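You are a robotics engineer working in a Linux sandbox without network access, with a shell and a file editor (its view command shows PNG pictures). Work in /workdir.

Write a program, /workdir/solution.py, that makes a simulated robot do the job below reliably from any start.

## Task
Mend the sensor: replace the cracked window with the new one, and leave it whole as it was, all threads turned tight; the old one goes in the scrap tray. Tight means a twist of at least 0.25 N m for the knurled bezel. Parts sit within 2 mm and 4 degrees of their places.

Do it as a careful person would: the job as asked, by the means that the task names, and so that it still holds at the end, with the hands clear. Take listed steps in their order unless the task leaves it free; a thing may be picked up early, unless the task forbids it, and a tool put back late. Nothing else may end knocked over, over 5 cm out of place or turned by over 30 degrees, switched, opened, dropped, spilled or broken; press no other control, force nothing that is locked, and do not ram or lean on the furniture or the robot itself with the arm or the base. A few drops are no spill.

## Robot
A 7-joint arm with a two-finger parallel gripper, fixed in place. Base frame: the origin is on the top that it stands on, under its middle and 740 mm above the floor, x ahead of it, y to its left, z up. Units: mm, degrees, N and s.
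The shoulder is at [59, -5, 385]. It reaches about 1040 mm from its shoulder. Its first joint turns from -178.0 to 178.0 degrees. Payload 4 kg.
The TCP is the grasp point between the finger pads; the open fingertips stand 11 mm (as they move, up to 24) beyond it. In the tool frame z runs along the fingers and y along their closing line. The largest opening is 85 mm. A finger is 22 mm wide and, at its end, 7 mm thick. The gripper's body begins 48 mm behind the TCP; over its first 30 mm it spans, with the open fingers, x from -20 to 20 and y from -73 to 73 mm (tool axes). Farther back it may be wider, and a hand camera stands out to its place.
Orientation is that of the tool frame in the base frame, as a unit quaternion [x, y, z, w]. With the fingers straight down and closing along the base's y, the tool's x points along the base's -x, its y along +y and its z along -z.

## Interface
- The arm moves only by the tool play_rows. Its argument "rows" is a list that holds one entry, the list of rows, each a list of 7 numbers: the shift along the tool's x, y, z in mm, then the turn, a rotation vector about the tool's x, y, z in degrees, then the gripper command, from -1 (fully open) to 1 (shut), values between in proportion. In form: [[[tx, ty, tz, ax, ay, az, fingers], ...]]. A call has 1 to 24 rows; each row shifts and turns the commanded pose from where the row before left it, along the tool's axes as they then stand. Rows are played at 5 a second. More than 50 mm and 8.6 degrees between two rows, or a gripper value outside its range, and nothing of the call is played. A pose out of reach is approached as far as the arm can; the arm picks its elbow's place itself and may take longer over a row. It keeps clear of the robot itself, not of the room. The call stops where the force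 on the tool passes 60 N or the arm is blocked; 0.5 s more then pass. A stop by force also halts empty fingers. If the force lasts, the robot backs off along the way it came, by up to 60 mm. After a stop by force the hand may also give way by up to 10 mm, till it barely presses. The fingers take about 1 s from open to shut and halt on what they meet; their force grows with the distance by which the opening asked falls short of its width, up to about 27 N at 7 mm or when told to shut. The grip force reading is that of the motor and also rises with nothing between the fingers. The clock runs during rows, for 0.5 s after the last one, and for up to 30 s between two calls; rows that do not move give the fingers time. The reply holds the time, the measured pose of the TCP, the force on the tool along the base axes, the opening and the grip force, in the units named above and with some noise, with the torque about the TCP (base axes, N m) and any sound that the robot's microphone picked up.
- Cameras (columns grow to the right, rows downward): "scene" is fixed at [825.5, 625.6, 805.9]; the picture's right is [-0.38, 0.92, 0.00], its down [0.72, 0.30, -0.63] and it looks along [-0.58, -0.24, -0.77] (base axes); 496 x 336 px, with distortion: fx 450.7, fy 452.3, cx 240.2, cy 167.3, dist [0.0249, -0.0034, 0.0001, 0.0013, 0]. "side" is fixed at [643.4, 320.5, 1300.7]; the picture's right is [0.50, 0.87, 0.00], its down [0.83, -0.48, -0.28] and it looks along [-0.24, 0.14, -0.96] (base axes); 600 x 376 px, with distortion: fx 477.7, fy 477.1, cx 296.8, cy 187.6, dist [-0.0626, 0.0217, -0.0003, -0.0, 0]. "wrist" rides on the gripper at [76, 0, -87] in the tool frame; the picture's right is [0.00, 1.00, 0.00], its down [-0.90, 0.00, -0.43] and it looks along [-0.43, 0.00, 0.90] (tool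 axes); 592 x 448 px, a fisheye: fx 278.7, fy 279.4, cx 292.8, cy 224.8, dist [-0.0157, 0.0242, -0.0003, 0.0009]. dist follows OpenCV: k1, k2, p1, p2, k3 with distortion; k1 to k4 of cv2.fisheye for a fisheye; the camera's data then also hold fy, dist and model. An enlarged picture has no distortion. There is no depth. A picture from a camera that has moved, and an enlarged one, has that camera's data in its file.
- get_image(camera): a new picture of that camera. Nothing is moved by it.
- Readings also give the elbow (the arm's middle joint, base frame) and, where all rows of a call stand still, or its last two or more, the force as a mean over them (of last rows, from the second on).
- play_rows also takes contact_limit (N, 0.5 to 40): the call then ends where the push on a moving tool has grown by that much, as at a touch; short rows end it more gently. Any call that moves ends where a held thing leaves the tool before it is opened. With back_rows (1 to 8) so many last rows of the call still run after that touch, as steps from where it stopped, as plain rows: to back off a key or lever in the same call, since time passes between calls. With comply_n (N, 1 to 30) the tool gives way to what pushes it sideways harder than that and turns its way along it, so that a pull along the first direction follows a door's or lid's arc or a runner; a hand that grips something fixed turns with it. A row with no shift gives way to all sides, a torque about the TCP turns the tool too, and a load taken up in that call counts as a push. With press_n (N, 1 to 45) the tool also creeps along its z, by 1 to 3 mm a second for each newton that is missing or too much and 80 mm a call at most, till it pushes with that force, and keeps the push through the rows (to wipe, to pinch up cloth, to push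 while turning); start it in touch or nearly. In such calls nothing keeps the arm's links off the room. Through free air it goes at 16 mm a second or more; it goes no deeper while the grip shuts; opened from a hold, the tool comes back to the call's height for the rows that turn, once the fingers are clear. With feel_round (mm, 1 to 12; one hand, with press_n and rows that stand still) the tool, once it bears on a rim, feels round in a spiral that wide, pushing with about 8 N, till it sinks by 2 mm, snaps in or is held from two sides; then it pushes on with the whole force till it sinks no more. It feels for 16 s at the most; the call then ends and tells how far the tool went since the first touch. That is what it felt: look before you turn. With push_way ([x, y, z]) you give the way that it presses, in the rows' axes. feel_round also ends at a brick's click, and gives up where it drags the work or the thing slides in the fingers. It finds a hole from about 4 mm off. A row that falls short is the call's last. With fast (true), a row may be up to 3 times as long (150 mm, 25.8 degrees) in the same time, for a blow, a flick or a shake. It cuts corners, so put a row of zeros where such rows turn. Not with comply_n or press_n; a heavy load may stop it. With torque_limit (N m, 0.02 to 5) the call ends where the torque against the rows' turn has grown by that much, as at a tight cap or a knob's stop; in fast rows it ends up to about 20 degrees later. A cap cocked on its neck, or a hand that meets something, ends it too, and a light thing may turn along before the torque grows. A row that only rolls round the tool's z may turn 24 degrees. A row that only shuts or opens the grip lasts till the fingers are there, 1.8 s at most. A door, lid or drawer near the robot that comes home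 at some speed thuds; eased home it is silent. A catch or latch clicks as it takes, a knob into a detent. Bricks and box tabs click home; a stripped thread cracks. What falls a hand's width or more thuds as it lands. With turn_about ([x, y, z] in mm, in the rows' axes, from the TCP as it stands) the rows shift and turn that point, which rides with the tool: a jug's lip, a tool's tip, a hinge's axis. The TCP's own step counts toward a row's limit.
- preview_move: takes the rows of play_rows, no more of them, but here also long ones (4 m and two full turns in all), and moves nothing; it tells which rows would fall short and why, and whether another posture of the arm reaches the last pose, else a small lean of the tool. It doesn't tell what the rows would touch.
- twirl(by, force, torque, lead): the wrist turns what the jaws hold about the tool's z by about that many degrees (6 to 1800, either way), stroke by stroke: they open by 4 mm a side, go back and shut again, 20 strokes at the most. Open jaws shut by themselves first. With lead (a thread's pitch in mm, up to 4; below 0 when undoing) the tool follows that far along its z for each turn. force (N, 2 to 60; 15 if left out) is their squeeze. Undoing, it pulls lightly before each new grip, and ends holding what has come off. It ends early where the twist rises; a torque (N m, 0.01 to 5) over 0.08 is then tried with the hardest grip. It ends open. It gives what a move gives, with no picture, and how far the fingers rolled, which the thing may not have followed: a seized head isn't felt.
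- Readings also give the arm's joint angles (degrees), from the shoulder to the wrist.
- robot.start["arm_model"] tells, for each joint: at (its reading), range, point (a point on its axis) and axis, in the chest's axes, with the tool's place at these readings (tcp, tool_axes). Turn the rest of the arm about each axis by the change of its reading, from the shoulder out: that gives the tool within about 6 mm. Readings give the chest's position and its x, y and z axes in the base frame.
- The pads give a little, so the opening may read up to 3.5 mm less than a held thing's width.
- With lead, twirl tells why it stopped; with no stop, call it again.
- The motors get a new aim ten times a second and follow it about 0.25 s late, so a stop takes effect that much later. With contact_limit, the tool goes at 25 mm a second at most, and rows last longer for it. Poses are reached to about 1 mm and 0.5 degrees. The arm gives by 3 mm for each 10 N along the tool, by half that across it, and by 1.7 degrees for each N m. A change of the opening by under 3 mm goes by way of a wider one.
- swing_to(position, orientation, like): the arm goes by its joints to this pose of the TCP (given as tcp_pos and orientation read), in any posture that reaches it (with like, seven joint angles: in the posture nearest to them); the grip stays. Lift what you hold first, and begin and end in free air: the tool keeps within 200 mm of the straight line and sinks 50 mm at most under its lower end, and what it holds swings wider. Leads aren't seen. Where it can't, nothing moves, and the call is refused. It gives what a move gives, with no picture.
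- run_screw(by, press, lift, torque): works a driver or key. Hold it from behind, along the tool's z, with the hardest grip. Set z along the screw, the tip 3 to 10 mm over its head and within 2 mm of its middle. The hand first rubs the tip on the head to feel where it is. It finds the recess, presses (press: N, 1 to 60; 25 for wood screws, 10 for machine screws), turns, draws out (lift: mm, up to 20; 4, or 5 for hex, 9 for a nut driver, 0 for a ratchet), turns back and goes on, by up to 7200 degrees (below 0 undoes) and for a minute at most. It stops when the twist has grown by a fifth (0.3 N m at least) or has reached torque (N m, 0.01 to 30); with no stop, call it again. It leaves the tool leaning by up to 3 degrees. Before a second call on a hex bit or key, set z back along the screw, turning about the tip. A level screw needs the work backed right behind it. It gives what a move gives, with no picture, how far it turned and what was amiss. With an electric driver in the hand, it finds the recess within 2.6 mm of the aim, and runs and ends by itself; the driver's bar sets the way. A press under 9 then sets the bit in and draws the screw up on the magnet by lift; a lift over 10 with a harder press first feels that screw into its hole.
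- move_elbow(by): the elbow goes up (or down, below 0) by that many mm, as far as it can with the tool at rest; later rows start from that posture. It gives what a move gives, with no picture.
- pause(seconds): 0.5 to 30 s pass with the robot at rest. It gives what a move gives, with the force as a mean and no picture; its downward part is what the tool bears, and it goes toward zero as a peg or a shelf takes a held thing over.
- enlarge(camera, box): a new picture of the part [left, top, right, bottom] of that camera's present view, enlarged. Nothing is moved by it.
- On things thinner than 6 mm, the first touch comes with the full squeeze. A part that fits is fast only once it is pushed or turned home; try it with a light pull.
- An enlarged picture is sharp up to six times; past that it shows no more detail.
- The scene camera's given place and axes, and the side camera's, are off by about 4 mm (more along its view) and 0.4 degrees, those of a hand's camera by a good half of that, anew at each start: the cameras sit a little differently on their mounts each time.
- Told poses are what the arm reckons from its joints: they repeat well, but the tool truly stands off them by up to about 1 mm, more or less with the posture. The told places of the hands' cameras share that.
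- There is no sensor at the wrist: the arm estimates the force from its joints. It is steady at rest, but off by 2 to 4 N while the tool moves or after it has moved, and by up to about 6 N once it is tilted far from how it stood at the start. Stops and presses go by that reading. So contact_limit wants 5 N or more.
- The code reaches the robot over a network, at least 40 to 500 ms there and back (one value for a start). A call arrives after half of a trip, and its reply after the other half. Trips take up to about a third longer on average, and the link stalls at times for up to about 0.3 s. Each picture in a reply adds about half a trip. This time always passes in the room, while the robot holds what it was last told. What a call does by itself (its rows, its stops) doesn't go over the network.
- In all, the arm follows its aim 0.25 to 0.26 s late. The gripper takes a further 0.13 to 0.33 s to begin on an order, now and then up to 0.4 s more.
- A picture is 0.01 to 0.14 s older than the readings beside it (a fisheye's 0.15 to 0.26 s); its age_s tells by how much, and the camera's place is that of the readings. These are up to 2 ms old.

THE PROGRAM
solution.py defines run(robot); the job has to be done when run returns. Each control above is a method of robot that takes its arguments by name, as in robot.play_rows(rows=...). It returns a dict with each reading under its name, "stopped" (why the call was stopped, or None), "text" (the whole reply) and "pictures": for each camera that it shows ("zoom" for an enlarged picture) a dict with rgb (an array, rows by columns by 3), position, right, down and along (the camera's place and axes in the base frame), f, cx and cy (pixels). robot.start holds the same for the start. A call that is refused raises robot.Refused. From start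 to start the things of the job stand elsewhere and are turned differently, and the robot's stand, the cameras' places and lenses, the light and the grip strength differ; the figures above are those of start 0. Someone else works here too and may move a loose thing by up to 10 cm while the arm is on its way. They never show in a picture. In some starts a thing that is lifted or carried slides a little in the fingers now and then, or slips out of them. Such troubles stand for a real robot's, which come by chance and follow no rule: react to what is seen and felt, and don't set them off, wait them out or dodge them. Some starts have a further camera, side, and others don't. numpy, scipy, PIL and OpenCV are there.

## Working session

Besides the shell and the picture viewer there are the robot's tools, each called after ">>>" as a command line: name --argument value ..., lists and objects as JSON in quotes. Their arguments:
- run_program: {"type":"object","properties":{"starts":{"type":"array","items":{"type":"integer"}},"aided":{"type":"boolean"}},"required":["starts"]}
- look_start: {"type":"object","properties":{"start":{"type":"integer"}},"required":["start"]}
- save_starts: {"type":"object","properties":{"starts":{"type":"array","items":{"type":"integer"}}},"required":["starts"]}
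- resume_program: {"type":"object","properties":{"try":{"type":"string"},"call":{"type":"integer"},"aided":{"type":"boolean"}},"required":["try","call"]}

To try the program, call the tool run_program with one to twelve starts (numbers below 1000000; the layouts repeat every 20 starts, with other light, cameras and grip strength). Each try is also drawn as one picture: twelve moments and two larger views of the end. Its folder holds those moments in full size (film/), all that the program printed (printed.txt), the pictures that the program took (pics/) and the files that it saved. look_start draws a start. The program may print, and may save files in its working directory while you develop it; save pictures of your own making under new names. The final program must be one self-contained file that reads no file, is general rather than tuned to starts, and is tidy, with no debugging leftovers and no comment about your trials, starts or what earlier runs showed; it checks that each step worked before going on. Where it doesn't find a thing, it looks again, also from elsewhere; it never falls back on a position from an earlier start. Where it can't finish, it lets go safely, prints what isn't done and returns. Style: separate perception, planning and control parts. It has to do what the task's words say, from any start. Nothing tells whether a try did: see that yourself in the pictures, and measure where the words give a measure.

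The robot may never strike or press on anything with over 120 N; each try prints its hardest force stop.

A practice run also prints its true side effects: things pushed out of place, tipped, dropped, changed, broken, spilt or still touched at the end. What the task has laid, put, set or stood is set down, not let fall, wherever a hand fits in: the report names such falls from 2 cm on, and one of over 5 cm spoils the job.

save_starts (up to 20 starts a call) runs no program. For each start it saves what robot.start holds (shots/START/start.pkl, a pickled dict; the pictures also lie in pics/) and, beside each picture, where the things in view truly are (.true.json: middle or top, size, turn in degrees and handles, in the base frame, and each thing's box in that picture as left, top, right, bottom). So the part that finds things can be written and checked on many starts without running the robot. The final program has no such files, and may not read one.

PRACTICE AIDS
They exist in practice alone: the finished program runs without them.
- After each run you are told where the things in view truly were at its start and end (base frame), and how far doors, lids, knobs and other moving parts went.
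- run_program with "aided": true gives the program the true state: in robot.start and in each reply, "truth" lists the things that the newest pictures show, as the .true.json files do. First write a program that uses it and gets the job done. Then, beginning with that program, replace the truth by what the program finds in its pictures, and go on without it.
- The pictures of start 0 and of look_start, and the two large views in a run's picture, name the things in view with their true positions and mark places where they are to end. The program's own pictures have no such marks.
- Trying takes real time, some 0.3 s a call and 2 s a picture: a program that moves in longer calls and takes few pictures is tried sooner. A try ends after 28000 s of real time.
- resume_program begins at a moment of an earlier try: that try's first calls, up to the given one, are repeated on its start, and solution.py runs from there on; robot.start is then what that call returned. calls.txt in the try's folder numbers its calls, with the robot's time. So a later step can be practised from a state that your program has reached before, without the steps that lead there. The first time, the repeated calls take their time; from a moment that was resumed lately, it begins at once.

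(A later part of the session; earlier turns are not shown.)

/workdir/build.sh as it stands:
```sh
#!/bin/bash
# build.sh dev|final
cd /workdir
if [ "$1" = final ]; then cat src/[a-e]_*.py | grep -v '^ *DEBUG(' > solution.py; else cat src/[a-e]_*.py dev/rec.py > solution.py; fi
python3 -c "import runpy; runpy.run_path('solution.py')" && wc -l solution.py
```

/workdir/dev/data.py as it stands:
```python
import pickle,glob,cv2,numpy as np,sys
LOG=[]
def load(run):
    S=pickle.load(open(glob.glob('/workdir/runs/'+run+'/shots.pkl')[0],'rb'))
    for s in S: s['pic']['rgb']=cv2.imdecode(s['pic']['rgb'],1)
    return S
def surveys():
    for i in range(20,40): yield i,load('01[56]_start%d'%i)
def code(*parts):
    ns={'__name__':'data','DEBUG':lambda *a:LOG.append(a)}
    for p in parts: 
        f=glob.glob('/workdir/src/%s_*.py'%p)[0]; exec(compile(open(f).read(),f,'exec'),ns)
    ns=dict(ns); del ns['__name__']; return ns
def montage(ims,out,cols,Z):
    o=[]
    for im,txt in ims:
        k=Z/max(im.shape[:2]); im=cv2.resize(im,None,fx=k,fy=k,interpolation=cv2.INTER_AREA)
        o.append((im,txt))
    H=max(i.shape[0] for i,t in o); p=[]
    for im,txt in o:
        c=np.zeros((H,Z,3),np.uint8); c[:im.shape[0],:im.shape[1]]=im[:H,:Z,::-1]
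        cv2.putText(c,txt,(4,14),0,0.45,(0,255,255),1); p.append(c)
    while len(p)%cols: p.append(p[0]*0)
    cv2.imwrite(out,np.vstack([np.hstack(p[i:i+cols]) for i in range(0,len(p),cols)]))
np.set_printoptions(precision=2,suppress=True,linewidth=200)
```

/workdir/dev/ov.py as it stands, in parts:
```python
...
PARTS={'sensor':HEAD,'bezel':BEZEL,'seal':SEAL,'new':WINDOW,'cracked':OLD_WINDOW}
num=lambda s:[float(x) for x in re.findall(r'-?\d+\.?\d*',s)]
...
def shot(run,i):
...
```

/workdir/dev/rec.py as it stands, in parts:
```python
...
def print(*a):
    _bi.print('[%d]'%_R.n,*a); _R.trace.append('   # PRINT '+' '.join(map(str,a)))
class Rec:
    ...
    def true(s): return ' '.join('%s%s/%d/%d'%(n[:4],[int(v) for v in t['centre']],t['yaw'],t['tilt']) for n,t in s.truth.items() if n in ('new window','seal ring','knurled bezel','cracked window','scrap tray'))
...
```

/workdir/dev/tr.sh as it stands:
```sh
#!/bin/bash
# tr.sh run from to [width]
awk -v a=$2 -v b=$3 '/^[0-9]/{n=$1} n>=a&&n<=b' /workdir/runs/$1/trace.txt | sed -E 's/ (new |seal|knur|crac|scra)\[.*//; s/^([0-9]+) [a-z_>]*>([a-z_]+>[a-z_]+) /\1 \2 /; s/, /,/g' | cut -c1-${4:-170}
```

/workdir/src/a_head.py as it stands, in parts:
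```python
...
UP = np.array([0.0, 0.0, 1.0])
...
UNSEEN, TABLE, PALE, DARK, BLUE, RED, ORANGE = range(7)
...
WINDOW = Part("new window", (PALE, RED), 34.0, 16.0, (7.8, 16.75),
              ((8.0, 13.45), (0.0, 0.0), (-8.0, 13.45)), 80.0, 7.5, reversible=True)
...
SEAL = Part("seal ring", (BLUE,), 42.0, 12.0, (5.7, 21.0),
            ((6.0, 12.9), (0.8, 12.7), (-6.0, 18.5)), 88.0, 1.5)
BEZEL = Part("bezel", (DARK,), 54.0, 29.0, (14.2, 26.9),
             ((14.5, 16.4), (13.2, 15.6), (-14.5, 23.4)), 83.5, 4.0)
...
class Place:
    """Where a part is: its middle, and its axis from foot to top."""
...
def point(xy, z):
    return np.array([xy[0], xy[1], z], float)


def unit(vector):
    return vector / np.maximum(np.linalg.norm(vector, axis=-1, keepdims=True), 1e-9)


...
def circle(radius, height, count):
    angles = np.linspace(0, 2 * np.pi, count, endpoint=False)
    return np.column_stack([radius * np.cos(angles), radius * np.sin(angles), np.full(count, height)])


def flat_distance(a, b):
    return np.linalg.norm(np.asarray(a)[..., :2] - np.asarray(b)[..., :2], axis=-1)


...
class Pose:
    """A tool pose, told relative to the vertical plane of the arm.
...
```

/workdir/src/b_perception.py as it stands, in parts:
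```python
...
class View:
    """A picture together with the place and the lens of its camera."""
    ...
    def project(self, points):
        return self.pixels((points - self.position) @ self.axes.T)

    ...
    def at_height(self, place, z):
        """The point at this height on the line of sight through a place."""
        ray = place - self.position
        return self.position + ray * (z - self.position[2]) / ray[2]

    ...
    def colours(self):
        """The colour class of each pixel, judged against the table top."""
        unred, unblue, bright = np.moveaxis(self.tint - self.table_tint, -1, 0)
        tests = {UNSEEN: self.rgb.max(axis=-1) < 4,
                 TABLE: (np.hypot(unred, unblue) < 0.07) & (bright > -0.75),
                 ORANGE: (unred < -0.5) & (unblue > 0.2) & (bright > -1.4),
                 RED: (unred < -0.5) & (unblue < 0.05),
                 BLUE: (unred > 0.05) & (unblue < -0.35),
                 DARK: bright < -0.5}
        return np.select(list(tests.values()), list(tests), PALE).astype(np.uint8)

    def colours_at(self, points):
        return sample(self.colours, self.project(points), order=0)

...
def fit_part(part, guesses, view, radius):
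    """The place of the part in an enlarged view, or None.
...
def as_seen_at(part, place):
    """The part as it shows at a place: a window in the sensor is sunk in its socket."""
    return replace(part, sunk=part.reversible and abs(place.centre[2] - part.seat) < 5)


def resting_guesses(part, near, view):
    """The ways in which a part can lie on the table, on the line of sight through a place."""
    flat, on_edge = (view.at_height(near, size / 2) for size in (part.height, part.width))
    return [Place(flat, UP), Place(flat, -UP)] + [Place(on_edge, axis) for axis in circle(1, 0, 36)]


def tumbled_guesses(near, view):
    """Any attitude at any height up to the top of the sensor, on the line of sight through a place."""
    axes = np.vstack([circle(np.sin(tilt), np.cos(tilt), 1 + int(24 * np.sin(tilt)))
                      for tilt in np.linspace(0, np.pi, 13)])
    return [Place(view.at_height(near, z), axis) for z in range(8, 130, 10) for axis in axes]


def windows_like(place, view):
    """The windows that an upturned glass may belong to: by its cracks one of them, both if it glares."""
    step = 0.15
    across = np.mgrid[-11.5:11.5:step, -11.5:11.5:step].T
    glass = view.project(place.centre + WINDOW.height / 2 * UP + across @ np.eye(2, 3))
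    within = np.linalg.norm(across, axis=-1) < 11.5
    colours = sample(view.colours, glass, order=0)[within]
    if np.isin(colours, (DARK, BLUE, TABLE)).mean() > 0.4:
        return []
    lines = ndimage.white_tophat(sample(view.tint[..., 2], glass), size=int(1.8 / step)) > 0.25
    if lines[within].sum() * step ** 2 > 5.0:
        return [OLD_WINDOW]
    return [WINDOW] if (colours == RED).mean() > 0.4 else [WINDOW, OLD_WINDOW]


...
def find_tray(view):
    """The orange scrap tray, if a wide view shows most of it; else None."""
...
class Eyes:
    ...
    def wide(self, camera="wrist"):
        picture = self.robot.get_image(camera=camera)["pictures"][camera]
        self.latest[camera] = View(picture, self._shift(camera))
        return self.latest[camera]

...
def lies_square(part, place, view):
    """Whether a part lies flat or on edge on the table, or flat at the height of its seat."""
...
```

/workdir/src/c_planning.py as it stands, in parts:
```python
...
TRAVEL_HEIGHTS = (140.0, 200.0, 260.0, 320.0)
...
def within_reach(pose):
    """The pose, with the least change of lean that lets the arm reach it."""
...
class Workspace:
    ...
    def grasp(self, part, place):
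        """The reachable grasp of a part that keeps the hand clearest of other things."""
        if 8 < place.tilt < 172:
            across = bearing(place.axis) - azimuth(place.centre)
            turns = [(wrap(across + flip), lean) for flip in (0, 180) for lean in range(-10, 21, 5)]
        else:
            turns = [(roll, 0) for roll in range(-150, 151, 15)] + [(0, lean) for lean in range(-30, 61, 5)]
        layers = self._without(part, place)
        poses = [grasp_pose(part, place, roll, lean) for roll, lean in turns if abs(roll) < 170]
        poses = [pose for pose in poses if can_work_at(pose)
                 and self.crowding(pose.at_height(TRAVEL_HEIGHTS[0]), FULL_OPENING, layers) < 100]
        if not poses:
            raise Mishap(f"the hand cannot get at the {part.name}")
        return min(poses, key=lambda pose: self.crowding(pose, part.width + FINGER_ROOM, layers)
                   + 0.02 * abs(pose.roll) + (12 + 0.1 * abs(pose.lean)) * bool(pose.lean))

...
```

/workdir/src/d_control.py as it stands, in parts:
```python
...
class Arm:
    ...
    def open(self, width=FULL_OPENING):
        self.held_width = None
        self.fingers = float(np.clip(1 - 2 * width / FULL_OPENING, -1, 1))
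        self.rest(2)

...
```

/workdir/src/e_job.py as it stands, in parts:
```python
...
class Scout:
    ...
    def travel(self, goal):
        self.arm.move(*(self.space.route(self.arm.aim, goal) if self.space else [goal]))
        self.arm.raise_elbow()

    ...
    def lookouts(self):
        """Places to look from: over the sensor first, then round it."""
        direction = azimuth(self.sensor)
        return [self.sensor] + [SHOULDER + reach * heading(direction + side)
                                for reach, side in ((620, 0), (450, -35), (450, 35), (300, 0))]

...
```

>>> save_starts --starts '[71,200,201,202,203,204,205,206,207,208,209,210,211,212,213,214,215,216,217,218]'

```text
shots/71: start.pkl, pics/000_scene.true.json, pics/000_wrist.true.json, pics/000_side.true.json
shots/200: start.pkl, pics/000_scene.true.json, pics/000_wrist.true.json, pics/000_side.true.json
shots/201: start.pkl, pics/000_scene.true.json, pics/000_wrist.true.json, pics/000_side.true.json
shots/202: start.pkl, pics/000_scene.true.json, pics/000_wrist.true.json, pics/000_side.true.json
shots/203: start.pkl, pics/000_scene.true.json, pics/000_wrist.true.json, pics/000_side.true.json
shots/204: start.pkl, pics/000_scene.true.json, pics/000_wrist.true.json, pics/000_side.true.json
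shots/205: start.pkl, pics/000_scene.true.json, pics/000_wrist.true.json, pics/000_side.true.json
shots/206: start.pkl, pics/000_scene.true.json, pics/000_wrist.true.json, pics/000_side.true.json
shots/207: start.pkl, pics/000_scene.true.json, pics/000_wrist.true.json, pics/000_side.true.json
shots/208: start.pkl, pics/000_scene.true.json, pics/000_wrist.true.json, pics/000_side.true.json
shots/209: start.pkl, pics/000_scene.true.json, pics/000_wrist.true.json, pics/000_side.true.json
shots/210: start.pkl, pics/000_scene.true.json, pics/000_wrist.true.json, pics/000_side.true.json
shots/211: start.pkl, pics/000_scene.true.json, pics/000_wrist.true.json, pics/000_side.true.json
shots/212: start.pkl, pics/000_scene.true.json, pics/000_wrist.true.json, pics/000_side.true.json
shots/213: start.pkl, pics/000_scene.true.json, pics/000_wrist.true.json, pics/000_side.true.json
shots/214: start.pkl, pics/000_scene.true.json, pics/000_wrist.true.json, pics/000_side.true.json
shots/215: start.pkl, pics/000_scene.true.json, pics/000_wrist.true.json, pics/000_side.true.json
shots/216: start.pkl, pics/000_scene.true.json, pics/000_wrist.true.json, pics/000_side.true.json
shots/217: start.pkl, pics/000_scene.true.json, pics/000_wrist.true.json, pics/000_side.true.json
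shots/218: start.pkl, pics/000_scene.true.json, pics/000_wrist.true.json, pics/000_side.true.json
```

>>> save_starts --starts '[219,220,221,222,223,224,225,226,227,228,229,230,231,232,233,234,235,236,237,238]'

```text
shots/219: start.pkl, pics/000_scene.true.json, pics/000_wrist.true.json, pics/000_side.true.json
shots/220: start.pkl, pics/000_scene.true.json, pics/000_wrist.true.json, pics/000_side.true.json
shots/221: start.pkl, pics/000_scene.true.json, pics/000_wrist.true.json, pics/000_side.true.json
shots/222: start.pkl, pics/000_scene.true.json, pics/000_wrist.true.json, pics/000_side.true.json
shots/223: start.pkl, pics/000_scene.true.json, pics/000_wrist.true.json, pics/000_side.true.json
shots/224: start.pkl, pics/000_scene.true.json, pics/000_wrist.true.json, pics/000_side.true.json
shots/225: start.pkl, pics/000_scene.true.json, pics/000_wrist.true.json, pics/000_side.true.json
shots/226: start.pkl, pics/000_scene.true.json, pics/000_wrist.true.json, pics/000_side.true.json
shots/227: start.pkl, pics/000_scene.true.json, pics/000_wrist.true.json, pics/000_side.true.json
shots/228: start.pkl, pics/000_scene.true.json, pics/000_wrist.true.json, pics/000_side.true.json
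shots/229: start.pkl, pics/000_scene.true.json, pics/000_wrist.true.json, pics/000_side.true.json
shots/230: start.pkl, pics/000_scene.true.json, pics/000_wrist.true.json, pics/000_side.true.json
shots/231: start.pkl, pics/000_scene.true.json, pics/000_wrist.true.json, pics/000_side.true.json
shots/232: start.pkl, pics/000_scene.true.json, pics/000_wrist.true.json, pics/000_side.true.json
shots/233: start.pkl, pics/000_scene.true.json, pics/000_wrist.true.json, pics/000_side.true.json
shots/234: start.pkl, pics/000_scene.true.json, pics/000_wrist.true.json, pics/000_side.true.json
shots/235: start.pkl, pics/000_scene.true.json, pics/000_wrist.true.json, pics/000_side.true.json
shots/236: start.pkl, pics/000_scene.true.json, pics/000_wrist.true.json, pics/000_side.true.json
shots/237: start.pkl, pics/000_scene.true.json, pics/000_wrist.true.json, pics/000_side.true.json
shots/238: start.pkl, pics/000_scene.true.json, pics/000_wrist.true.json, pics/000_side.true.json
```

>>> save_starts --starts '[239,240,241,242,243,244,245,246,247,248,249,250,251,252,253,254,255,256,257,258]'

```text
shots/239: start.pkl, pics/000_scene.true.json, pics/000_wrist.true.json, pics/000_side.true.json
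shots/240: start.pkl, pics/000_scene.true.json, pics/000_wrist.true.json, pics/000_side.true.json
shots/241: start.pkl, pics/000_scene.true.json, pics/000_wrist.true.json, pics/000_side.true.json
shots/242: start.pkl, pics/000_scene.true.json, pics/000_wrist.true.json, pics/000_side.true.json
shots/243: start.pkl, pics/000_scene.true.json, pics/000_wrist.true.json, pics/000_side.true.json
shots/244: start.pkl, pics/000_scene.true.json, pics/000_wrist.true.json, pics/000_side.true.json
shots/245: start.pkl, pics/000_scene.true.json, pics/000_wrist.true.json, pics/000_side.true.json
shots/246: start.pkl, pics/000_scene.true.json, pics/000_wrist.true.json, pics/000_side.true.json
shots/247: start.pkl, pics/000_scene.true.json, pics/000_wrist.true.json, pics/000_side.true.json
shots/248: start.pkl, pics/000_scene.true.json, pics/000_wrist.true.json, pics/000_side.true.json
shots/249: start.pkl, pics/000_scene.true.json, pics/000_wrist.true.json, pics/000_side.true.json
shots/250: start.pkl, pics/000_scene.true.json, pics/000_wrist.true.json, pics/000_side.true.json
shots/251: start.pkl, pics/000_scene.true.json, pics/000_wrist.true.json, pics/000_side.true.json
shots/252: start.pkl, pics/000_scene.true.json, pics/000_wrist.true.json, pics/000_side.true.json
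shots/253: start.pkl, pics/000_scene.true.json, pics/000_wrist.true.json, pics/000_side.true.json
shots/254: start.pkl, pics/000_scene.true.json, pics/000_wrist.true.json, pics/000_side.true.json
shots/255: start.pkl, pics/000_scene.true.json, pics/000_wrist.true.json, pics/000_side.true.json
shots/256: start.pkl, pics/000_scene.true.json, pics/000_wrist.true.json, pics/000_side.true.json
shots/257: start.pkl, pics/000_scene.true.json, pics/000_wrist.true.json, pics/000_side.true.json
shots/258: start.pkl, pics/000_scene.true.json, pics/000_wrist.true.json, pics/000_side.true.json
```

>>> save_starts --starts '[259,260,261,262,263,264,265,266,267,268,269,270,271,272,273,274,275,276,277,278]'

```text
shots/259: start.pkl, pics/000_scene.true.json, pics/000_wrist.true.json, pics/000_side.true.json
shots/260: start.pkl, pics/000_scene.true.json, pics/000_wrist.true.json, pics/000_side.true.json
shots/261: start.pkl, pics/000_scene.true.json, pics/000_wrist.true.json, pics/000_side.true.json
shots/262: start.pkl, pics/000_scene.true.json, pics/000_wrist.true.json, pics/000_side.true.json
shots/263: start.pkl, pics/000_scene.true.json, pics/000_wrist.true.json, pics/000_side.true.json
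shots/264: start.pkl, pics/000_scene.true.json, pics/000_wrist.true.json, pics/000_side.true.json
shots/265: start.pkl, pics/000_scene.true.json, pics/000_wrist.true.json, pics/000_side.true.json
shots/266: start.pkl, pics/000_scene.true.json, pics/000_wrist.true.json, pics/000_side.true.json
shots/267: start.pkl, pics/000_scene.true.json, pics/000_wrist.true.json, pics/000_side.true.json
shots/268: start.pkl, pics/000_scene.true.json, pics/000_wrist.true.json, pics/000_side.true.json
shots/269: start.pkl, pics/000_scene.true.json, pics/000_wrist.true.json, pics/000_side.true.json
shots/270: start.pkl, pics/000_scene.true.json, pics/000_wrist.true.json, pics/000_side.true.json
shots/271: start.pkl, pics/000_scene.true.json, pics/000_wrist.true.json, pics/000_side.true.json
shots/272: start.pkl, pics/000_scene.true.json, pics/000_wrist.true.json, pics/000_side.true.json
shots/273: start.pkl, pics/000_scene.true.json, pics/000_wrist.true.json, pics/000_side.true.json
shots/274: start.pkl, pics/000_scene.true.json, pics/000_wrist.true.json, pics/000_side.true.json
shots/275: start.pkl, pics/000_scene.true.json, pics/000_wrist.true.json, pics/000_side.true.json
shots/276: start.pkl, pics/000_scene.true.json, pics/000_wrist.true.json, pics/000_side.true.json
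shots/277: start.pkl, pics/000_scene.true.json, pics/000_wrist.true.json, pics/000_side.true.json
shots/278: start.pkl, pics/000_scene.true.json, pics/000_wrist.true.json, pics/000_side.true.json
```

>>> save_starts --starts '[279,280,281,282,283,284,285,286,287,288,289,290,291,292,293,294,295,296,297,298]'

```text
shots/279: start.pkl, pics/000_scene.true.json, pics/000_wrist.true.json, pics/000_side.true.json
shots/280: start.pkl, pics/000_scene.true.json, pics/000_wrist.true.json, pics/000_side.true.json
shots/281: start.pkl, pics/000_scene.true.json, pics/000_wrist.true.json, pics/000_side.true.json
shots/282: start.pkl, pics/000_scene.true.json, pics/000_wrist.true.json, pics/000_side.true.json
shots/283: start.pkl, pics/000_scene.true.json, pics/000_wrist.true.json, pics/000_side.true.json
shots/284: start.pkl, pics/000_scene.true.json, pics/000_wrist.true.json, pics/000_side.true.json
shots/285: start.pkl, pics/000_scene.true.json, pics/000_wrist.true.json, pics/000_side.true.json
shots/286: start.pkl, pics/000_scene.true.json, pics/000_wrist.true.json, pics/000_side.true.json
shots/287: start.pkl, pics/000_scene.true.json, pics/000_wrist.true.json, pics/000_side.true.json
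shots/288: start.pkl, pics/000_scene.true.json, pics/000_wrist.true.json, pics/000_side.true.json
shots/289: start.pkl, pics/000_scene.true.json, pics/000_wrist.true.json, pics/000_side.true.json
shots/290: start.pkl, pics/000_scene.true.json, pics/000_wrist.true.json, pics/000_side.true.json
shots/291: start.pkl, pics/000_scene.true.json, pics/000_wrist.true.json, pics/000_side.true.json
shots/292: start.pkl, pics/000_scene.true.json, pics/000_wrist.true.json, pics/000_side.true.json
shots/293: start.pkl, pics/000_scene.true.json, pics/000_wrist.true.json, pics/000_side.true.json
shots/294: start.pkl, pics/000_scene.true.json, pics/000_wrist.true.json, pics/000_side.true.json
shots/295: start.pkl, pics/000_scene.true.json, pics/000_wrist.true.json, pics/000_side.true.json
shots/296: start.pkl, pics/000_scene.true.json, pics/000_wrist.true.json, pics/000_side.true.json
shots/297: start.pkl, pics/000_scene.true.json, pics/000_wrist.true.json, pics/000_side.true.json
shots/298: start.pkl, pics/000_scene.true.json, pics/000_wrist.true.json, pics/000_side.true.json
```

```bash
cd /workdir/dev; cat > t10.py <<'E'
from data import *
globals().update(code('a','b'))
R=[]
for d in glob.glob('/workdir/shots/*/start.pkl'):
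    s=pickle.load(open(d,'rb')); n=int(d.split('/')[-2])
    for cam,p in s['pictures'].items():
        v=View(p); R.append((cam,n,*v.table_tint[:2],np.exp(v.table_tint[2])-8,(v.rgb[...,1]>250).mean(),(v.colours==TABLE).mean()))
for cam in ('wrist','scene','side'):
    A=np.array([r[1:] for r in R if r[0]==cam]); print(cam,len(A))
    for j,name in enumerate(('g/r','g/b','bright','sat','table'),1):
        o=A[np.argsort(A[:,j])]; print('  ',name,*['%d:%.2f'%(r[0],r[j]) for r in o[:4]],'med %.2f'%np.median(A[:,j]),*['%d:%.2f'%(r[0],r[j]) for r in o[-6:]])
E
python3 t10.py
```

```text
wrist 140
   g/r 35:0.04 277:0.07 273:0.08 4:0.08 med 0.14 265:0.20 13:0.20 227:0.20 9:0.20 203:0.21 294:0.24
   g/b 203:0.03 36:0.04 294:0.05 71:0.05 med 0.10 273:0.13 220:0.14 277:0.14 266:0.15 35:0.15 246:0.15
   bright 256:104.47 223:129.85 290:131.14 37:132.40 med 158.20 13:194.77 292:194.90 0:203.32 260:218.99 247:243.84 71:251.07
   sat 256:0.00 251:0.00 243:0.00 261:0.00 med 0.00 265:0.05 252:0.08 7:0.09 13:0.11 71:0.36 247:0.49
   table 247:0.03 71:0.09 225:0.22 235:0.23 med 0.34 224:0.43 271:0.43 243:0.43 212:0.43 25:0.44 283:0.46
scene 140
   g/r 295:0.06 247:0.10 239:0.11 237:0.11 med 0.16 205:0.21 255:0.21 200:0.22 207:0.23 251:0.24 208:0.25
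   g/b 277:0.01 205:0.06 207:0.06 200:0.06 med 0.11 9:0.15 3:0.15 25:0.16 281:0.16 295:0.18 239:0.19
   bright 14:99.03 257:120.68 206:121.26 39:121.85 med 140.48 36:159.91 273:160.01 30:167.42 239:167.74 251:176.13 255:177.86
   sat 219:0.00 3:0.00 256:0.00 248:0.00 med 0.00 27:0.00 33:0.00 200:0.00 273:0.00 251:0.03 255:0.04
   table 207:0.20 241:0.21 8:0.22 214:0.23 med 0.35 264:0.43 230:0.43 10:0.43 219:0.43 21:0.43 15:0.44
side 140
   g/r 215:0.05 287:0.08 224:0.09 3:0.09 med 0.15 270:0.20 32:0.20 1:0.21 202:0.22 234:0.22 248:0.25
   g/b 1:0.05 202:0.06 292:0.06 293:0.06 med 0.10 287:0.15 220:0.15 244:0.15 3:0.17 266:0.17 215:0.18
   bright 227:84.87 272:97.23 277:114.91 22:115.02 med 143.32 71:162.40 200:164.60 239:169.56 217:176.54 276:177.25 4:186.94
   sat 3:0.00 256:0.00 251:0.00 298:0.00 med 0.00 27:0.01 244:0.01 71:0.02 217:0.02 276:0.05 4:0.05
   table 252:0.20 266:0.22 19:0.22 217:0.23 med 0.35 12:0.52 235:0.53 251:0.54 270:0.55 290:0.55 29:0.62
```

```bash
cd /workdir/dev; cat > t11.py <<'E'
from data import *
globals().update(code('a','b'))
PAL=np.array([(0,0,0),(0,160,0),(255,255,255),(70,70,70),(0,0,255),(255,0,0),(255,160,0),(255,255,0)],np.uint8)
ims=[]
for n in sys.argv[1:]:
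    p=pickle.load(open('/workdir/shots/%s/start.pkl'%n,'rb'))['pictures']['wrist']; v=View(p)
    ims.append((p['rgb'],n))
for n in sys.argv[1:]:
    p=pickle.load(open('/workdir/shots/%s/start.pkl'%n,'rb'))['pictures']['wrist']; v=View(p)
    ims.append((PAL[v.colours],str(v.table_tint)))
montage(ims,'t.png',len(sys.argv)-1,400)
E
python3 t11.py 247 71 256
```

```text
(no output)
```

View /workdir/dev/t.png

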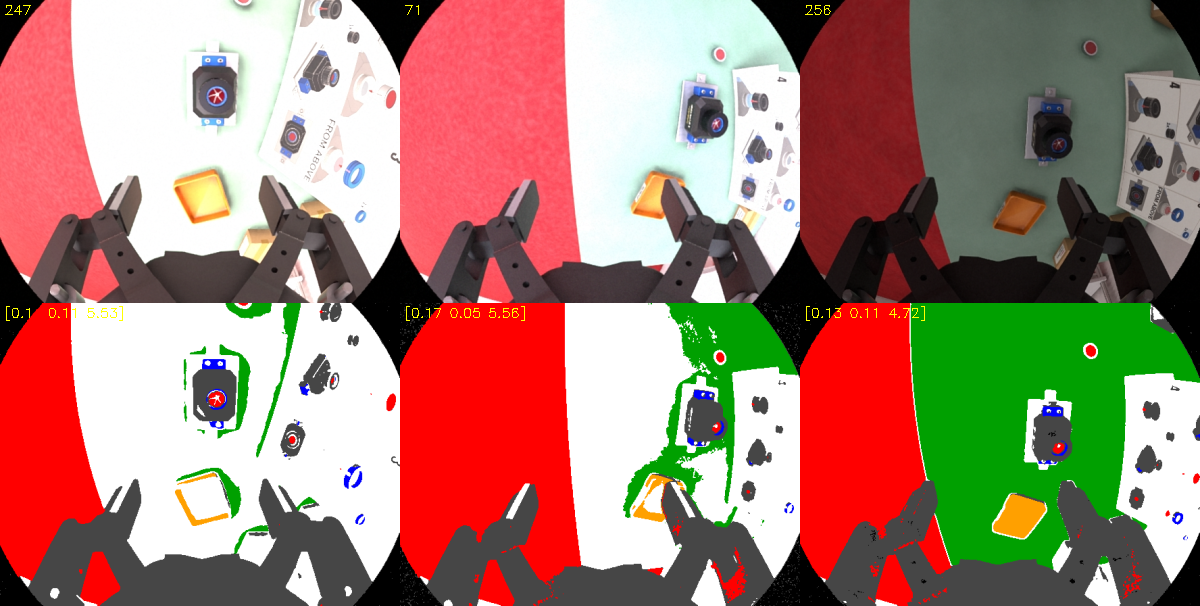

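```bash
cd /workdir; dev/tr.sh 029_start65 8 30 150 | grep -E 'PIC|#' | cut -c1-130 | head -14; dev/tr.sh 029_start65 116 165 170 | grep -E 'fit|PRINT|DOWN|shut_on|close PIC' | cut -c1-150; cd dev; python3 - <<'E'
from data import *
globals().update(code('a','b'))
import json
for n in (247,71,260,256,210):
    p=pickle.load(open('/workdir/shots/%d/start.pkl'%n,'rb'))['pictures']['wrist']; v=View(p)
    T=json.load(open('/workdir/shots/%d/pics/000_wrist.true.json'%n))
    T=T if isinstance(T,list) else T.get('things',T)
    for t in T:
        if 'tray' in t['name'] or 'carton' in t['name']:
            c=np.array(t.get('centre',t.get('top')),float); c[2]=4 if 'tray' in t['name'] else 60
            px=v.project(c+circle(22,0,8)).astype(int); px=px[(px>=0).all(1)&(px<[592,448]).all(1)]
            if len(px): print(n,t['name'],t.get('size'),np.median(v.rgb[px[:,1],px[:,0]],0),np.median((v.tint-v.table_tint)[px[:,1],px[:,0]],0))
E
```

```text
   # DONE find the sensor |
13 survey>wide PIC 9 wrist
14 sight>close PIC 10 wrist
   # fit new window [122.13 835.95   7.43] [-0.    0.02 -1.  ] 0.75 0.67
16 survey>wide PIC 11 wrist
18 survey>wide PIC 12 wrist
19 survey>wide PIC 13 scene
20 survey>wide PIC 14 side
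   # DONE find the new window |
24 measure>close PIC 15 wrist
   # fit sensor [193.31 550.4   84.76] [0.02 0.01 1.  ] 0.86 0.92
26 measure>close PIC 16 wrist
   # fit sensor [192.54 550.01  85.41] [ 0.01 -0.    1.  ] 0.8 0.89
30 measure>close PIC 17 wrist
116 sight>close PIC 31 wrist
   # fit new window [126.11 829.36   5.83] [ 0.01 -0.09 -1.  ] 0.74 1.0
   # fit new window [125.27 828.89   5.69] [-0.11 -0.16 -0.98] 0.76 1.0
   # PRINT Trying again,as the hand cannot get at the new window.
   # PRINT Trying again,as the hand cannot get at the new window.
148 sight>close PIC 43 wrist
   # fit new window [124.1  833.95   5.93] [-0.    0.01 -1.  ] 0.77 0.67
158 sight>close PIC 48 wrist
   # fit new window [125.96 829.4    5.85] [-0.02 -0.08 -1.  ] 0.73 1.0
160 sight>close PIC 49 wrist
   # fit new window [126.17 829.62   6.28] [-0.01  0.06  1.  ] 0.84 1.0
247 scrap tray inside [128.0, 98.0] [255. 254. 144.] [-0.1   0.45  0.04]
247 scrap tray [140.0, 110.0, 28.0] [255. 254. 144.] [-0.1   0.45  0.04]
71 scrap tray inside [128.0, 98.0] [253.5 192.   95. ] [-0.43  0.6  -0.27]
71 scrap tray [140.0, 110.0, 28.0] [253.5 192.   95. ] [-0.43  0.6  -0.27]
260 scrap tray inside [128.0, 98.0] [255.  176.   78.5] [-0.5   0.66 -0.21]
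260 scrap tray [140.0, 110.0, 28.0] [255.  176.   78.5] [-0.5   0.66 -0.21]
256 scrap tray inside [128.0, 98.0] [161.   91.5  45. ] [-0.66  0.53 -0.13]
256 scrap tray [140.0, 110.0, 28.0] [161.   91.5  45. ] [-0.66  0.53 -0.13]
210 scrap tray inside [128.0, 98.0] [235.5 130.   59.5] [-0.7   0.62 -0.21]
210 scrap tray [140.0, 110.0, 28.0] [235.5 130.   59.5] [-0.7   0.62 -0.21]
```

```bash
cd /workdir/dev; python3 ov.py 4 300 029_65:31 029_65:48 029_65:49 029_68:6
```

```text
(no output)
```

View /workdir/dev/t.png

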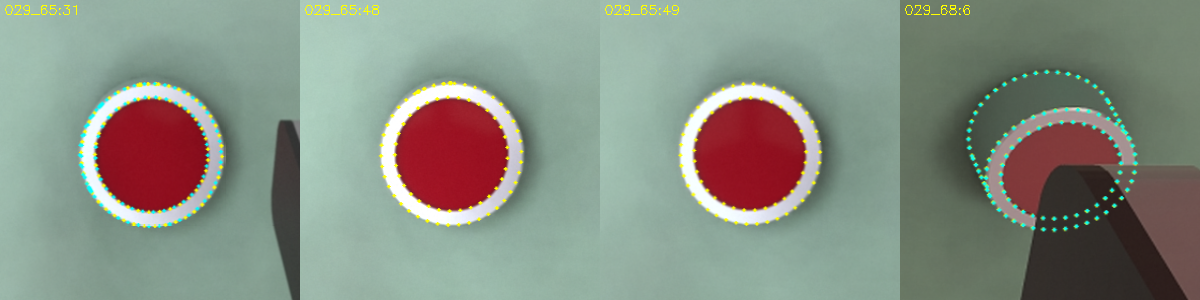

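```bash
cd /workdir; python3 - <<'E'
def sub(p,a,b):
    s=open(p).read(); assert s.count(a)==1,(p,a,s.count(a)); open(p,'w').write(s.replace(a,b))
p='src/b_perception.py'
sub(p,'''        unred, unblue, bright = np.moveaxis(self.tint - self.table_tint, -1, 0)
''','''        unred, unblue, bright = np.moveaxis(self.tint - self.table_tint, -1, 0)
        full_red, _, full_blue = np.moveaxis(self.rgb > 240, -1, 0)  # glare turns orange yellow and blue cyan
''')
sub(p,'''ORANGE: (unred < -0.5) & (unblue > 0.2) & (bright > -1.4),''','''ORANGE: (unred < -0.5) & (unblue > 0.2) & (bright > -1.4) | full_red & (unblue > 0.3),''')
sub(p,'''BLUE: (unred > 0.05) & (unblue < -0.35),''','''BLUE: (unred > 0.05) & (unblue < -0.35) | full_blue & (unred > 0.1),''')
sub(p,'''def windows_like(place, view):''','''def like_clamp(place, sensor):
    """Whether a supposed seal ring on edge is rather one of the blue clamps that hold the sensor."""
    offset = point(place.centre - sensor, 0.0)
    return 20 < np.linalg.norm(offset) < 90 and abs(place.axis @ unit(offset)) > 0.8


def windows_like(place, view):''')
sub('src/c_planning.py','''        if 8 < place.tilt < 172:
            across''','''        if 20 < place.tilt < 160:
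            across''')
E
cd dev; cat > t12.py <<'E'
from ov import *
import os,multiprocessing as mp
def sight(part,near,view):
    place=fit_part(as_seen_at(part,near),[near]+resting_guesses(part,near.centre,view),view,40.)
    if place is None or not lies_square(part,place,view): place=fit_part(part,tumbled_guesses(near.centre,view),view,40.) or place
    return place
def job(run):
    tr=open('/workdir/runs/%s/trace.txt'%run).read().split('\n'); first={}; out=[]
    for l in tr:
        if ' PIC ' in l: cur=int(l.split(' PIC ')[1].split()[0])
        if '# fit' in l: first.setdefault(l.split()[2],cur)
    for k,parts in (('seal',(BEZEL,WINDOW)),('cracked',(BEZEL,SEAL))):
        if k not in first: continue
        v,f,s=shot(run,first[k]); c=f[0][1].centre
        for part in parts:
            p=sight(part,Place(point(c,part.seat),UP),v)
            if p: out.append('%s/p%d %s %s %s s%.2f c%.2f %s'%(run,first[k],part.name,(p.centre-point(c,0)).round(),p.axis,*LOG[-1][-2:],'clamp' if like_clamp(p,c) else ''))
    return out
runs=sorted(os.path.basename(d) for r in ('028','029') for d in glob.glob('/workdir/runs/%s_start*'%r))
with mp.Pool(4) as P:
    for o in P.map(job,runs):
        for l in o: print(l)
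print(len(runs))
E
nproc; time OMP_NUM_THREADS=1 python3 t12.py
```

```text
2
028_start54/p19 new window [-41. -49.  12.] [ 0.   -1.    0.07] s0.92 c0.64 
028_start55/p27 seal ring [-106.   18.  -39.] [ 0.85 -0.   -0.53] s0.79 c0.53 
028_start57/p19 new window [ 43. -36.  16.] [-1.    0.    0.01] s0.99 c0.81 
028_start57/p22 seal ring [ -3. -96. -21.] [-0.   -0.84  0.54] s0.75 c0.53 
028_start58/p22 seal ring [54. -0. 31.] [-1.    0.01 -0.06] s0.51 c0.00 clamp
028_start59/p19 new window [-35.  45.  16.] [0.01 1.   0.  ] s0.96 c0.67 
029_start61/p25 new window [-0. -1. 27.] [0.06 0.05 1.  ] s0.61 c1.00 
029_start63/p19 new window [-0. -0. 25.] [ 0.02 -0.06  1.  ] s0.55 c0.97 
029_start64/p23 new window [ 1. -1. 25.] [-0.06  0.07  1.  ] s0.63 c1.00 
029_start66/p19 new window [-24.   3.  31.] [-0.17  0.01  0.99] s0.46 c0.61 
20
real	3m50.163s
user	7m19.865s
sys	0m2.246s
```

```bash
cd /workdir/dev; cat > t13.py <<'E'
from ov import *
def info(part,p,v):
    around=np.isin(v.colours_at(p.centre+circle(part.width/2+20,0,24)),(TABLE,ORANGE)).mean()
    return '%.2f/%.1f'%(abs(p.axis@unit(v.position-p.centre)),around)
for run in ('029_start71','028_start55','028_start56','029_start60'):
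    o=[]
    for l in open('/workdir/runs/%s/trace.txt'%run):
        if ' PIC ' in l: cur=int(l.split(' PIC ')[1].split()[0])
        if '# fit' in l:
            n=num(l)
            if abs(n[5])<0.95 and n[6]>=0.52 and n[7]>=(0.55 if n[6]<0.7 else 0.4):
                v,f,s=shot(run,cur); o.append('p%d:'%cur+info(PARTS[l.split()[2]],Place(np.array(n[:3]),unit(np.array(n[3:6]))),v))
    print(run,*o)
for run,i,part,c,a in (('028_start54',19,WINDOW,[-41,-49,12],[0,-1,.07]),('028_start55',27,SEAL,[-106,18,-39],[.85,0,-.53]),('028_start57',19,WINDOW,[43,-36,16],[-1,0,.01]),('028_start57',22,SEAL,[-3,-96,-21],[0,-.84,.54]),('028_start59',19,WINDOW,[-35,45,16],[0,1,0])):
    v,f,s=shot(run,i); print(run,info(part,Place(point(f[0][1].centre,0)+c,unit(np.array(a,float))),v))
E
python3 t13.py
```

```text
029_start71 p25:0.04/0.0 p25:0.06/0.0 p32:0.03/0.1 p32:0.03/0.1 p37:0.03/0.0 p38:0.02/0.0 p38:0.09/0.5 p39:0.03/0.2 p47:0.04/0.1 p47:0.04/0.1 p52:0.09/0.3 p58:0.01/0.0 p60:0.04/0.0 p60:0.05/0.0 p67:0.10/0.0 p67:0.05/0.2 p72:0.02/0.4 p73:0.02/0.5 p77:0.02/0.0 p77:0.02/0.0 p81:0.03/0.2 p81:0.03/0.3 p89:0.01/0.1 p89:0.04/0.1 p96:0.11/0.0 p96:0.05/0.1 p105:0.02/0.0 p105:0.02/0.0 p109:0.00/0.0 p111:0.10/0.0 p111:0.05/0.1 p116:0.01/0.4 p117:0.02/0.3 p119:0.10/0.1 p119:0.05/0.5 p131:0.11/0.0 p131:0.05/0.0 p136:0.01/0.4 p137:0.03/0.5 p139:0.03/0.1 p139:0.04/0.1 p144:0.03/0.0 p145:0.04/0.2 p145:0.08/0.4 p146:0.08/0.3 p154:0.11/0.0 p154:0.05/0.3 p161:0.04/0.0 p161:0.05/0.0 p166:0.02/0.3 p167:0.02/0.4 p169:0.04/0.1 p169:0.04/0.1 p174:0.08/0.5 p180:0.00/0.0 p182:0.10/0.0 p182:0.05/0.0 p189:0.11/0.0 p189:0.05/0.2 p196:0.11/0.0 p196:0.06/0.0 p207:0.01/0.3 p210:0.03/0.5 p218:0.06/0.0 p225:0.12/0.2 p225:0.06/0.5 p232:0.01/0.1 p232:0.04/0.1 p237:0.03/0.2 p243:0.02/0.3 p243:0.03/0.2 p244:0.03/0.3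 p244:0.03/0.3 p250:0.04/0.2 p250:0.08/0.4 p256:0.07/0.5 p264:0.12/0.0 p264:0.05/0.3 p271:0.11/0.0 p271:0.05/0.1 p278:0.03/0.1 p285:0.12/0.0 p285:0.06/0.0 p292:0.02/0.1 p292:0.04/0.1 p299:0.02/0.0 p306:0.02/0.1 p306:0.04/0.1 p313:0.11/0.0 p313:0.06/0.4 p322:0.02/0.1 p326:0.00/0.0 p328:0.02/0.1 p328:0.02/0.0 p335:0.01/0.1 p335:0.02/0.0 p342:0.01/0.1 p342:0.02/0.0 p349:0.12/0.4 p349:0.06/0.6 p356:0.03/0.0 p363:0.12/0.0 p363:0.06/0.4 p368:0.01/0.4 p369:0.02/0.4 p381:0.12/0.0 p381:0.06/0.0 p386:0.02/0.4 p387:0.02/0.4 p387:0.02/0.4 p389:0.03/0.1 p396:0.01/0.1 p396:0.02/0.0 p403:0.03/0.1 p410:0.01/0.2 p410:0.03/0.1
028_start55 p18:0.06/1.0 p23:0.46/1.0 p38:0.46/1.0 p39:0.62/0.7 p40:0.47/1.0 p41:0.47/1.0 p42:0.62/0.6 p43:0.47/1.0
028_start56 p53:0.34/0.8 p54:0.47/1.0
029_start60
028_start54 0.03/0.6
028_start55 0.01/0.5
028_start57 0.03/0.5
028_start57 0.01/0.5
028_start59 0.04/0.5
```

```bash
cd /workdir; cat > dev/ed.py <<'E'
def sub(p,a,b):
    import glob; p=glob.glob('/workdir/src/%s_*.py'%p)[0]
    s=open(p).read(); assert s.count(a)==1,(p,a,s.count(a)); open(p,'w').write(s.replace(a,b))
E
cd dev; python3 - <<'E'
from ed import sub
sub('b','''def like_clamp(place, sensor):
    """Whether a supposed seal ring on edge is rather one of the blue clamps that hold the sensor."""
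    offset = point(place.centre - sensor, 0.0)
    return 20 < np.linalg.norm(offset) < 90 and abs(place.axis @ unit(offset)) > 0.8
''','''def shows_face(place, view):
    """Whether a view sees the round face of a part; from the side it looks like any block."""
    return abs(place.axis @ unit(view.position - place.centre)) > 0.2
''')
sub('b','''    return [Place(view.at_height(near, z), axis) for z in range(8, 130, 10) for axis in axes]
''','''    axes = [axis for axis in axes if shows_face(Place(near, axis), view)]
    return [Place(view.at_height(near, z), axis) for z in range(8, 130, 10) for axis in axes]
''')
sub('e','''"""Tell the part from a printed picture of it, and one window from the other."""''','''"""Tell the part from a printed picture or a block of its colour, and one window from the other."""''')
sub('e','''        around = view.colours_at(place.centre + circle(part.width / 2 + 20, 0, 24))
        if not np.isin(around, (TABLE, ORANGE)).any() and flat_distance(place.centre, self.sensor) > 80:
            return False
''','''        bare = np.isin(view.colours_at(place.centre + circle(part.width / 2 + 20, 0, 24)), (TABLE, ORANGE))
        if bare.mean() < 0.75 and not shows_face(place, view):
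            return False
        if not (bare.any() or lies_square(part, place, view) or flat_distance(place.centre, self.sensor) < 80):
            return False
''')
sub('e','''        for camera in ["wrist", *self.eyes.fixed_cameras]:
            self.tray = find_tray(self.eyes.wide(camera))
            if self.tray:
                return self.tray
        for over in self.lookouts():
            self.travel(Pose(point(over, TRAVEL_HEIGHTS[-1])))
            self.tray = find_tray(self.eyes.wide())
            if self.tray:
                return self.tray
''','''        for over in [None, *self.lookouts()]:
            if over is not None:
                self.travel(within_reach(Pose(point(over, TRAVEL_HEIGHTS[-1]))))
            for camera in ["wrist", *self.eyes.fixed_cameras]:
                self.tray = find_tray(self.eyes.wide(camera))
                if self.tray:
                    return self.tray
''')
E
cat > t14.py <<'E'
from data import *
import json
globals().update(code('a','b'))
bad=0;tot=0;miss=0
for d in sorted(glob.glob('/workdir/shots/*/start.pkl')):
    s=pickle.load(open(d,'rb')); n=int(d.split('/')[-2])
    if n<40 or (n%3 and n not in (71,247,260,256,251,292,265,217)): continue
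    T=[t for f in glob.glob(d[:-9]+'pics/*.true.json') for t in (lambda T:T if isinstance(T,list) else T['things'])(json.load(open(f))) if 'tray' in t['name']]
    if not T: continue
    c=T[0].get('centre',T[0].get('top'))
    for cam,p in s['pictures'].items():
        t=find_tray(View(p)); tot+=1; miss+=t is None
        if (t and flat_distance(t.centre,c)>25) or (n in (71,247,260) and cam=='wrist'): print(n,cam,t and flat_distance(t.centre,c).round())
print(tot,miss)
E
time python3 t14.py; cd ..; ./build.sh dev
```

```text
247 wrist 16.0
260 wrist 5.0
71 wrist 9.0
123 12
1460 solution.py
real	0m18.259s
user	0m17.432s
sys	0m0.738s
```

>>> run_program --starts '[71,247,260,256,65]' --aided true

```text
start 71: the program ran to its end; ended at 3829 s after 1281 calls; force stops 0; side effects: window bezel on the floor; picture: runs/035_start71/film.png
truly, at the start (base frame, mm): new window middle [400.0, 181.0, 8.0], turned -38.0 degrees; seal ring middle [550.0, 140.0, 88.0], turned 0.0 degrees; knurled bezel middle [550.0, 140.0, 83.0], turned 0.0 degrees; cracked window middle [550.0, 140.0, 80.0], turned 0.0 degrees; scrap tray inside top [788.0, 65.0, 4.0], turned -19.0 degrees; scrap tray middle [788.0, 65.0, 14.0], turned -19.0 degrees
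truly, at the end (base frame, mm): new window middle [400.0, 181.0, 8.0], turned -38.0 degrees; seal ring middle [551.0, 140.0, 88.0], turned -1.0 degrees; cracked window middle [550.0, 140.0, 80.0], turned 0.0 degrees; scrap tray inside top [788.0, 65.0, 4.0], turned -19.0 degrees; service leaflet middle [605.0, 383.0, 133.0], turned 16.0 degrees; scrap tray middle [788.0, 65.0, 14.0], turned -19.0 degrees
[63] !! take_off>park>set_down>travel>move ['stopped in row 14: the held thing left the tool; the commanded pose is now the measured one']
[63] Trying again, as a part slipped out of the fingers.
[64] !! recover>let_go>move ['heard: thud']
[65] !! recover>survey>travel>move ['heard: thud']
[184] Trying again, as the hand cannot get at the bezel.
[236] Trying again, as the hand cannot get at the bezel.
[286] Trying again, as the hand cannot get at the bezel.
[409] Trying again, as the hand cannot get at the bezel.
[530] Trying again, as the hand cannot get at the bezel.
[583] Trying again, as the hand cannot get at the bezel.
[705] Trying again, as the hand cannot get at the bezel.
[825] Trying again, as the hand cannot get at the bezel.
[877] Trying again, as the hand cannot get at the bezel.
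[929] Trying again, as the hand cannot get at the bezel.
[981] Trying again, as the hand cannot get at the bezel.
[1105] Trying again, as the hand cannot get at the bezel.
[1227] Trying again, as the hand cannot get at the bezel.
[1280] Stopped, as the hand cannot get at the bezel. Not done: take off the bezel; take off the seal ring; put the cracked window in the tray; put on the new window, the seal ring and the bezel; turn the bezel tight; check that the cracked window is still in the tray; lift the hand clear.

start 247: the program ran to its end; ended at 4010 s after 1668 calls; force stops 0; side effects: none; picture: runs/035_start247/film.png
truly, at the start (base frame, mm): new window middle [260.0, 246.0, 8.0], turned -12.0 degrees; seal ring middle [450.0, 190.0, 88.0], turned 0.0 degrees; knurled bezel middle [450.0, 190.0, 83.0], turned 0.0 degrees; cracked window middle [450.0, 190.0, 80.0], turned 0.0 degrees; scrap tray inside top [712.0, 175.0, 4.0], turned 19.0 degrees; service leaflet middle [408.0, 439.0, 133.0], turned -12.0 degrees; scrap tray middle [712.0, 175.0, 14.0], turned 19.0 degrees
truly, at the end (base frame, mm): new window middle [260.0, 246.0, 8.0], turned -12.0 degrees; seal ring middle [342.0, 28.0, 6.0], turned -50.0 degrees; knurled bezel middle [292.0, 124.0, 15.0], turned -157.0 degrees; cracked window middle [710.0, 176.0, 12.0], turned -11.0 degrees; scrap tray inside top [712.0, 175.0, 4.0], turned 19.0 degrees; service leaflet middle [408.0, 439.0, 133.0], turned -12.0 degrees; window carton middle [-20.0, 340.0, 30.0], turned 7.0 degrees; seal carton middle [70.0, 510.0, 30.0], turned -4.0 degrees
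[64] !! take_off>park>set_down>travel>move ['stopped in row 7: the held thing left the tool; the commanded pose is now the measured one']
[64] Trying again, as a part slipped out of the fingers.
[176] Trying again, as the cracked window was not recognised from close by.
[198] Trying again, as the fingers did not get hold of the part.
[242] Trying again, as the fingers did not get hold of the part.
[410] Trying again, as the new window was not recognised from close by.
[531] Trying again, as the new window was not recognised from close by.
[652] Trying again, as the new window was not recognised from close by.
[779] Trying again, as the new window was not recognised from close by.
[906] Trying again, as the new window was not recognised from close by.
[1033] Trying again, as the new window was not recognised from close by.
[1161] Trying again, as the new window was not recognised from close by.
[1287] Trying again, as the new window was not recognised from close by.
[1415] Trying again, as the new window was not recognised from close by.
[1542] Trying again, as the new window was not recognised from close by.
[1667] Stopped, as the new window was not recognised from close by. Not done: put on the new window, the seal ring and the bezel; turn the bezel tight; check that the cracked window is still in the tray; lift the hand clear.

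start 260: the program ran to its end; ended at 479 s after 279 calls; force stops 0; side effects: none; picture: runs/035_start260/film.png
truly, at the start (base frame, mm): new window middle [274.0, 655.0, 8.0], turned -69.0 degrees; seal ring middle [254.0, 453.0, 88.0], turned 45.0 degrees; knurled bezel middle [254.0, 453.0, 83.0], turned 45.0 degrees; cracked window middle [254.0, 453.0, 80.0], turned 45.0 degrees; scrap tray inside top [413.0, 495.0, 4.0], turned 37.0 degrees; scrap tray middle [413.0, 495.0, 14.0], turned 37.0 degrees
truly, at the end (base frame, mm): new window middle [254.0, 452.0, 80.0], turned 14.0 degrees; seal ring middle [254.0, 453.0, 88.0], turned 58.0 degrees; knurled bezel middle [254.0, 453.0, 83.0], turned -63.0 degrees; cracked window middle [413.0, 492.0, 12.0], turned 33.0 degrees; scrap tray inside top [413.0, 495.0, 4.0], turned 37.0 degrees; scrap tray middle [413.0, 495.0, 14.0], turned 37.0 degrees; service leaflet middle [84.0, 702.0, 133.0], turned 46.0 degrees; wipe carton middle [473.0, 898.0, 30.0], turned 37.0 degrees
[273] The bezel bears a twist of 0.43 N m.
[279] The window is replaced, the bezel is tight and the old window lies in the tray.

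start 256: the program ran to its end; ended at 509 s after 279 calls; force stops 0; side effects: none; picture: runs/035_start256/film.png
truly, at the start (base frame, mm): new window middle [355.0, 274.0, 8.0], turned -174.0 degrees; seal ring middle [550.0, 190.0, 88.0], turned 0.0 degrees; knurled bezel middle [550.0, 190.0, 83.0], turned 0.0 degrees; cracked window middle [550.0, 190.0, 80.0], turned 0.0 degrees; scrap tray inside top [804.0, 136.0, 4.0], turned -22.0 degrees; scrap tray middle [804.0, 136.0, 14.0], turned -22.0 degrees
truly, at the end (base frame, mm): new window middle [550.0, 190.0, 80.0], turned 167.0 degrees; seal ring middle [550.0, 190.0, 88.0], turned 39.0 degrees; knurled bezel middle [550.0, 190.0, 83.0], turned -105.0 degrees; cracked window middle [805.0, 137.0, 12.0], turned 20.0 degrees; scrap tray inside top [804.0, 136.0, 4.0], turned -22.0 degrees; scrap tray middle [804.0, 136.0, 14.0], turned -22.0 degrees; wipe carton middle [1020.0, 350.0, 30.0], turned -8.0 degrees; bezel carton middle [920.0, 520.0, 30.0], turned 3.0 degrees
[273] The bezel bears a twist of 0.34 N m.
[279] The window is replaced, the bezel is tight and the old window lies in the tray.

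start 65: the program ran to its end; ended at 613 s after 314 calls; force stops 0; side effects: none; picture: runs/035_start65/film.png
truly, at the start (base frame, mm): new window middle [127.0, 829.0, 8.0], turned -119.0 degrees; seal ring middle [190.0, 550.0, 88.0], turned -90.0 degrees; knurled bezel middle [190.0, 550.0, 83.0], turned -90.0 degrees; cracked window middle [190.0, 550.0, 80.0], turned -90.0 degrees; scrap tray inside top [121.0, 303.0, 4.0], turned -89.0 degrees
truly, at the end (base frame, mm): new window middle [190.0, 550.0, 80.0], turned -129.0 degrees; seal ring middle [191.0, 550.0, 88.0], turned -90.0 degrees; knurled bezel middle [190.0, 550.0, 83.0], turned 154.0 degrees; cracked window middle [121.0, 308.0, 12.0], turned -88.0 degrees; scrap tray inside top [121.0, 303.0, 4.0], turned -89.0 degrees; scrap tray middle [121.0, 303.0, 14.0], turned -89.0 degrees; wipe carton middle [350.0, 80.0, 30.0], turned -98.0 degrees; service leaflet middle [497.0, 537.0, 133.0], turned -73.0 degrees; bezel carton middle [520.0, 180.0, 30.0], turned -87.0 degrees
[309] The bezel bears a twist of 0.51 N m.
[314] The window is replaced, the bezel is tight and the old window lies in the tray.
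```

```bash
cd /workdir; python3 dev/dig.py 030 | cut -c1-400
```

```text
(no output)
```

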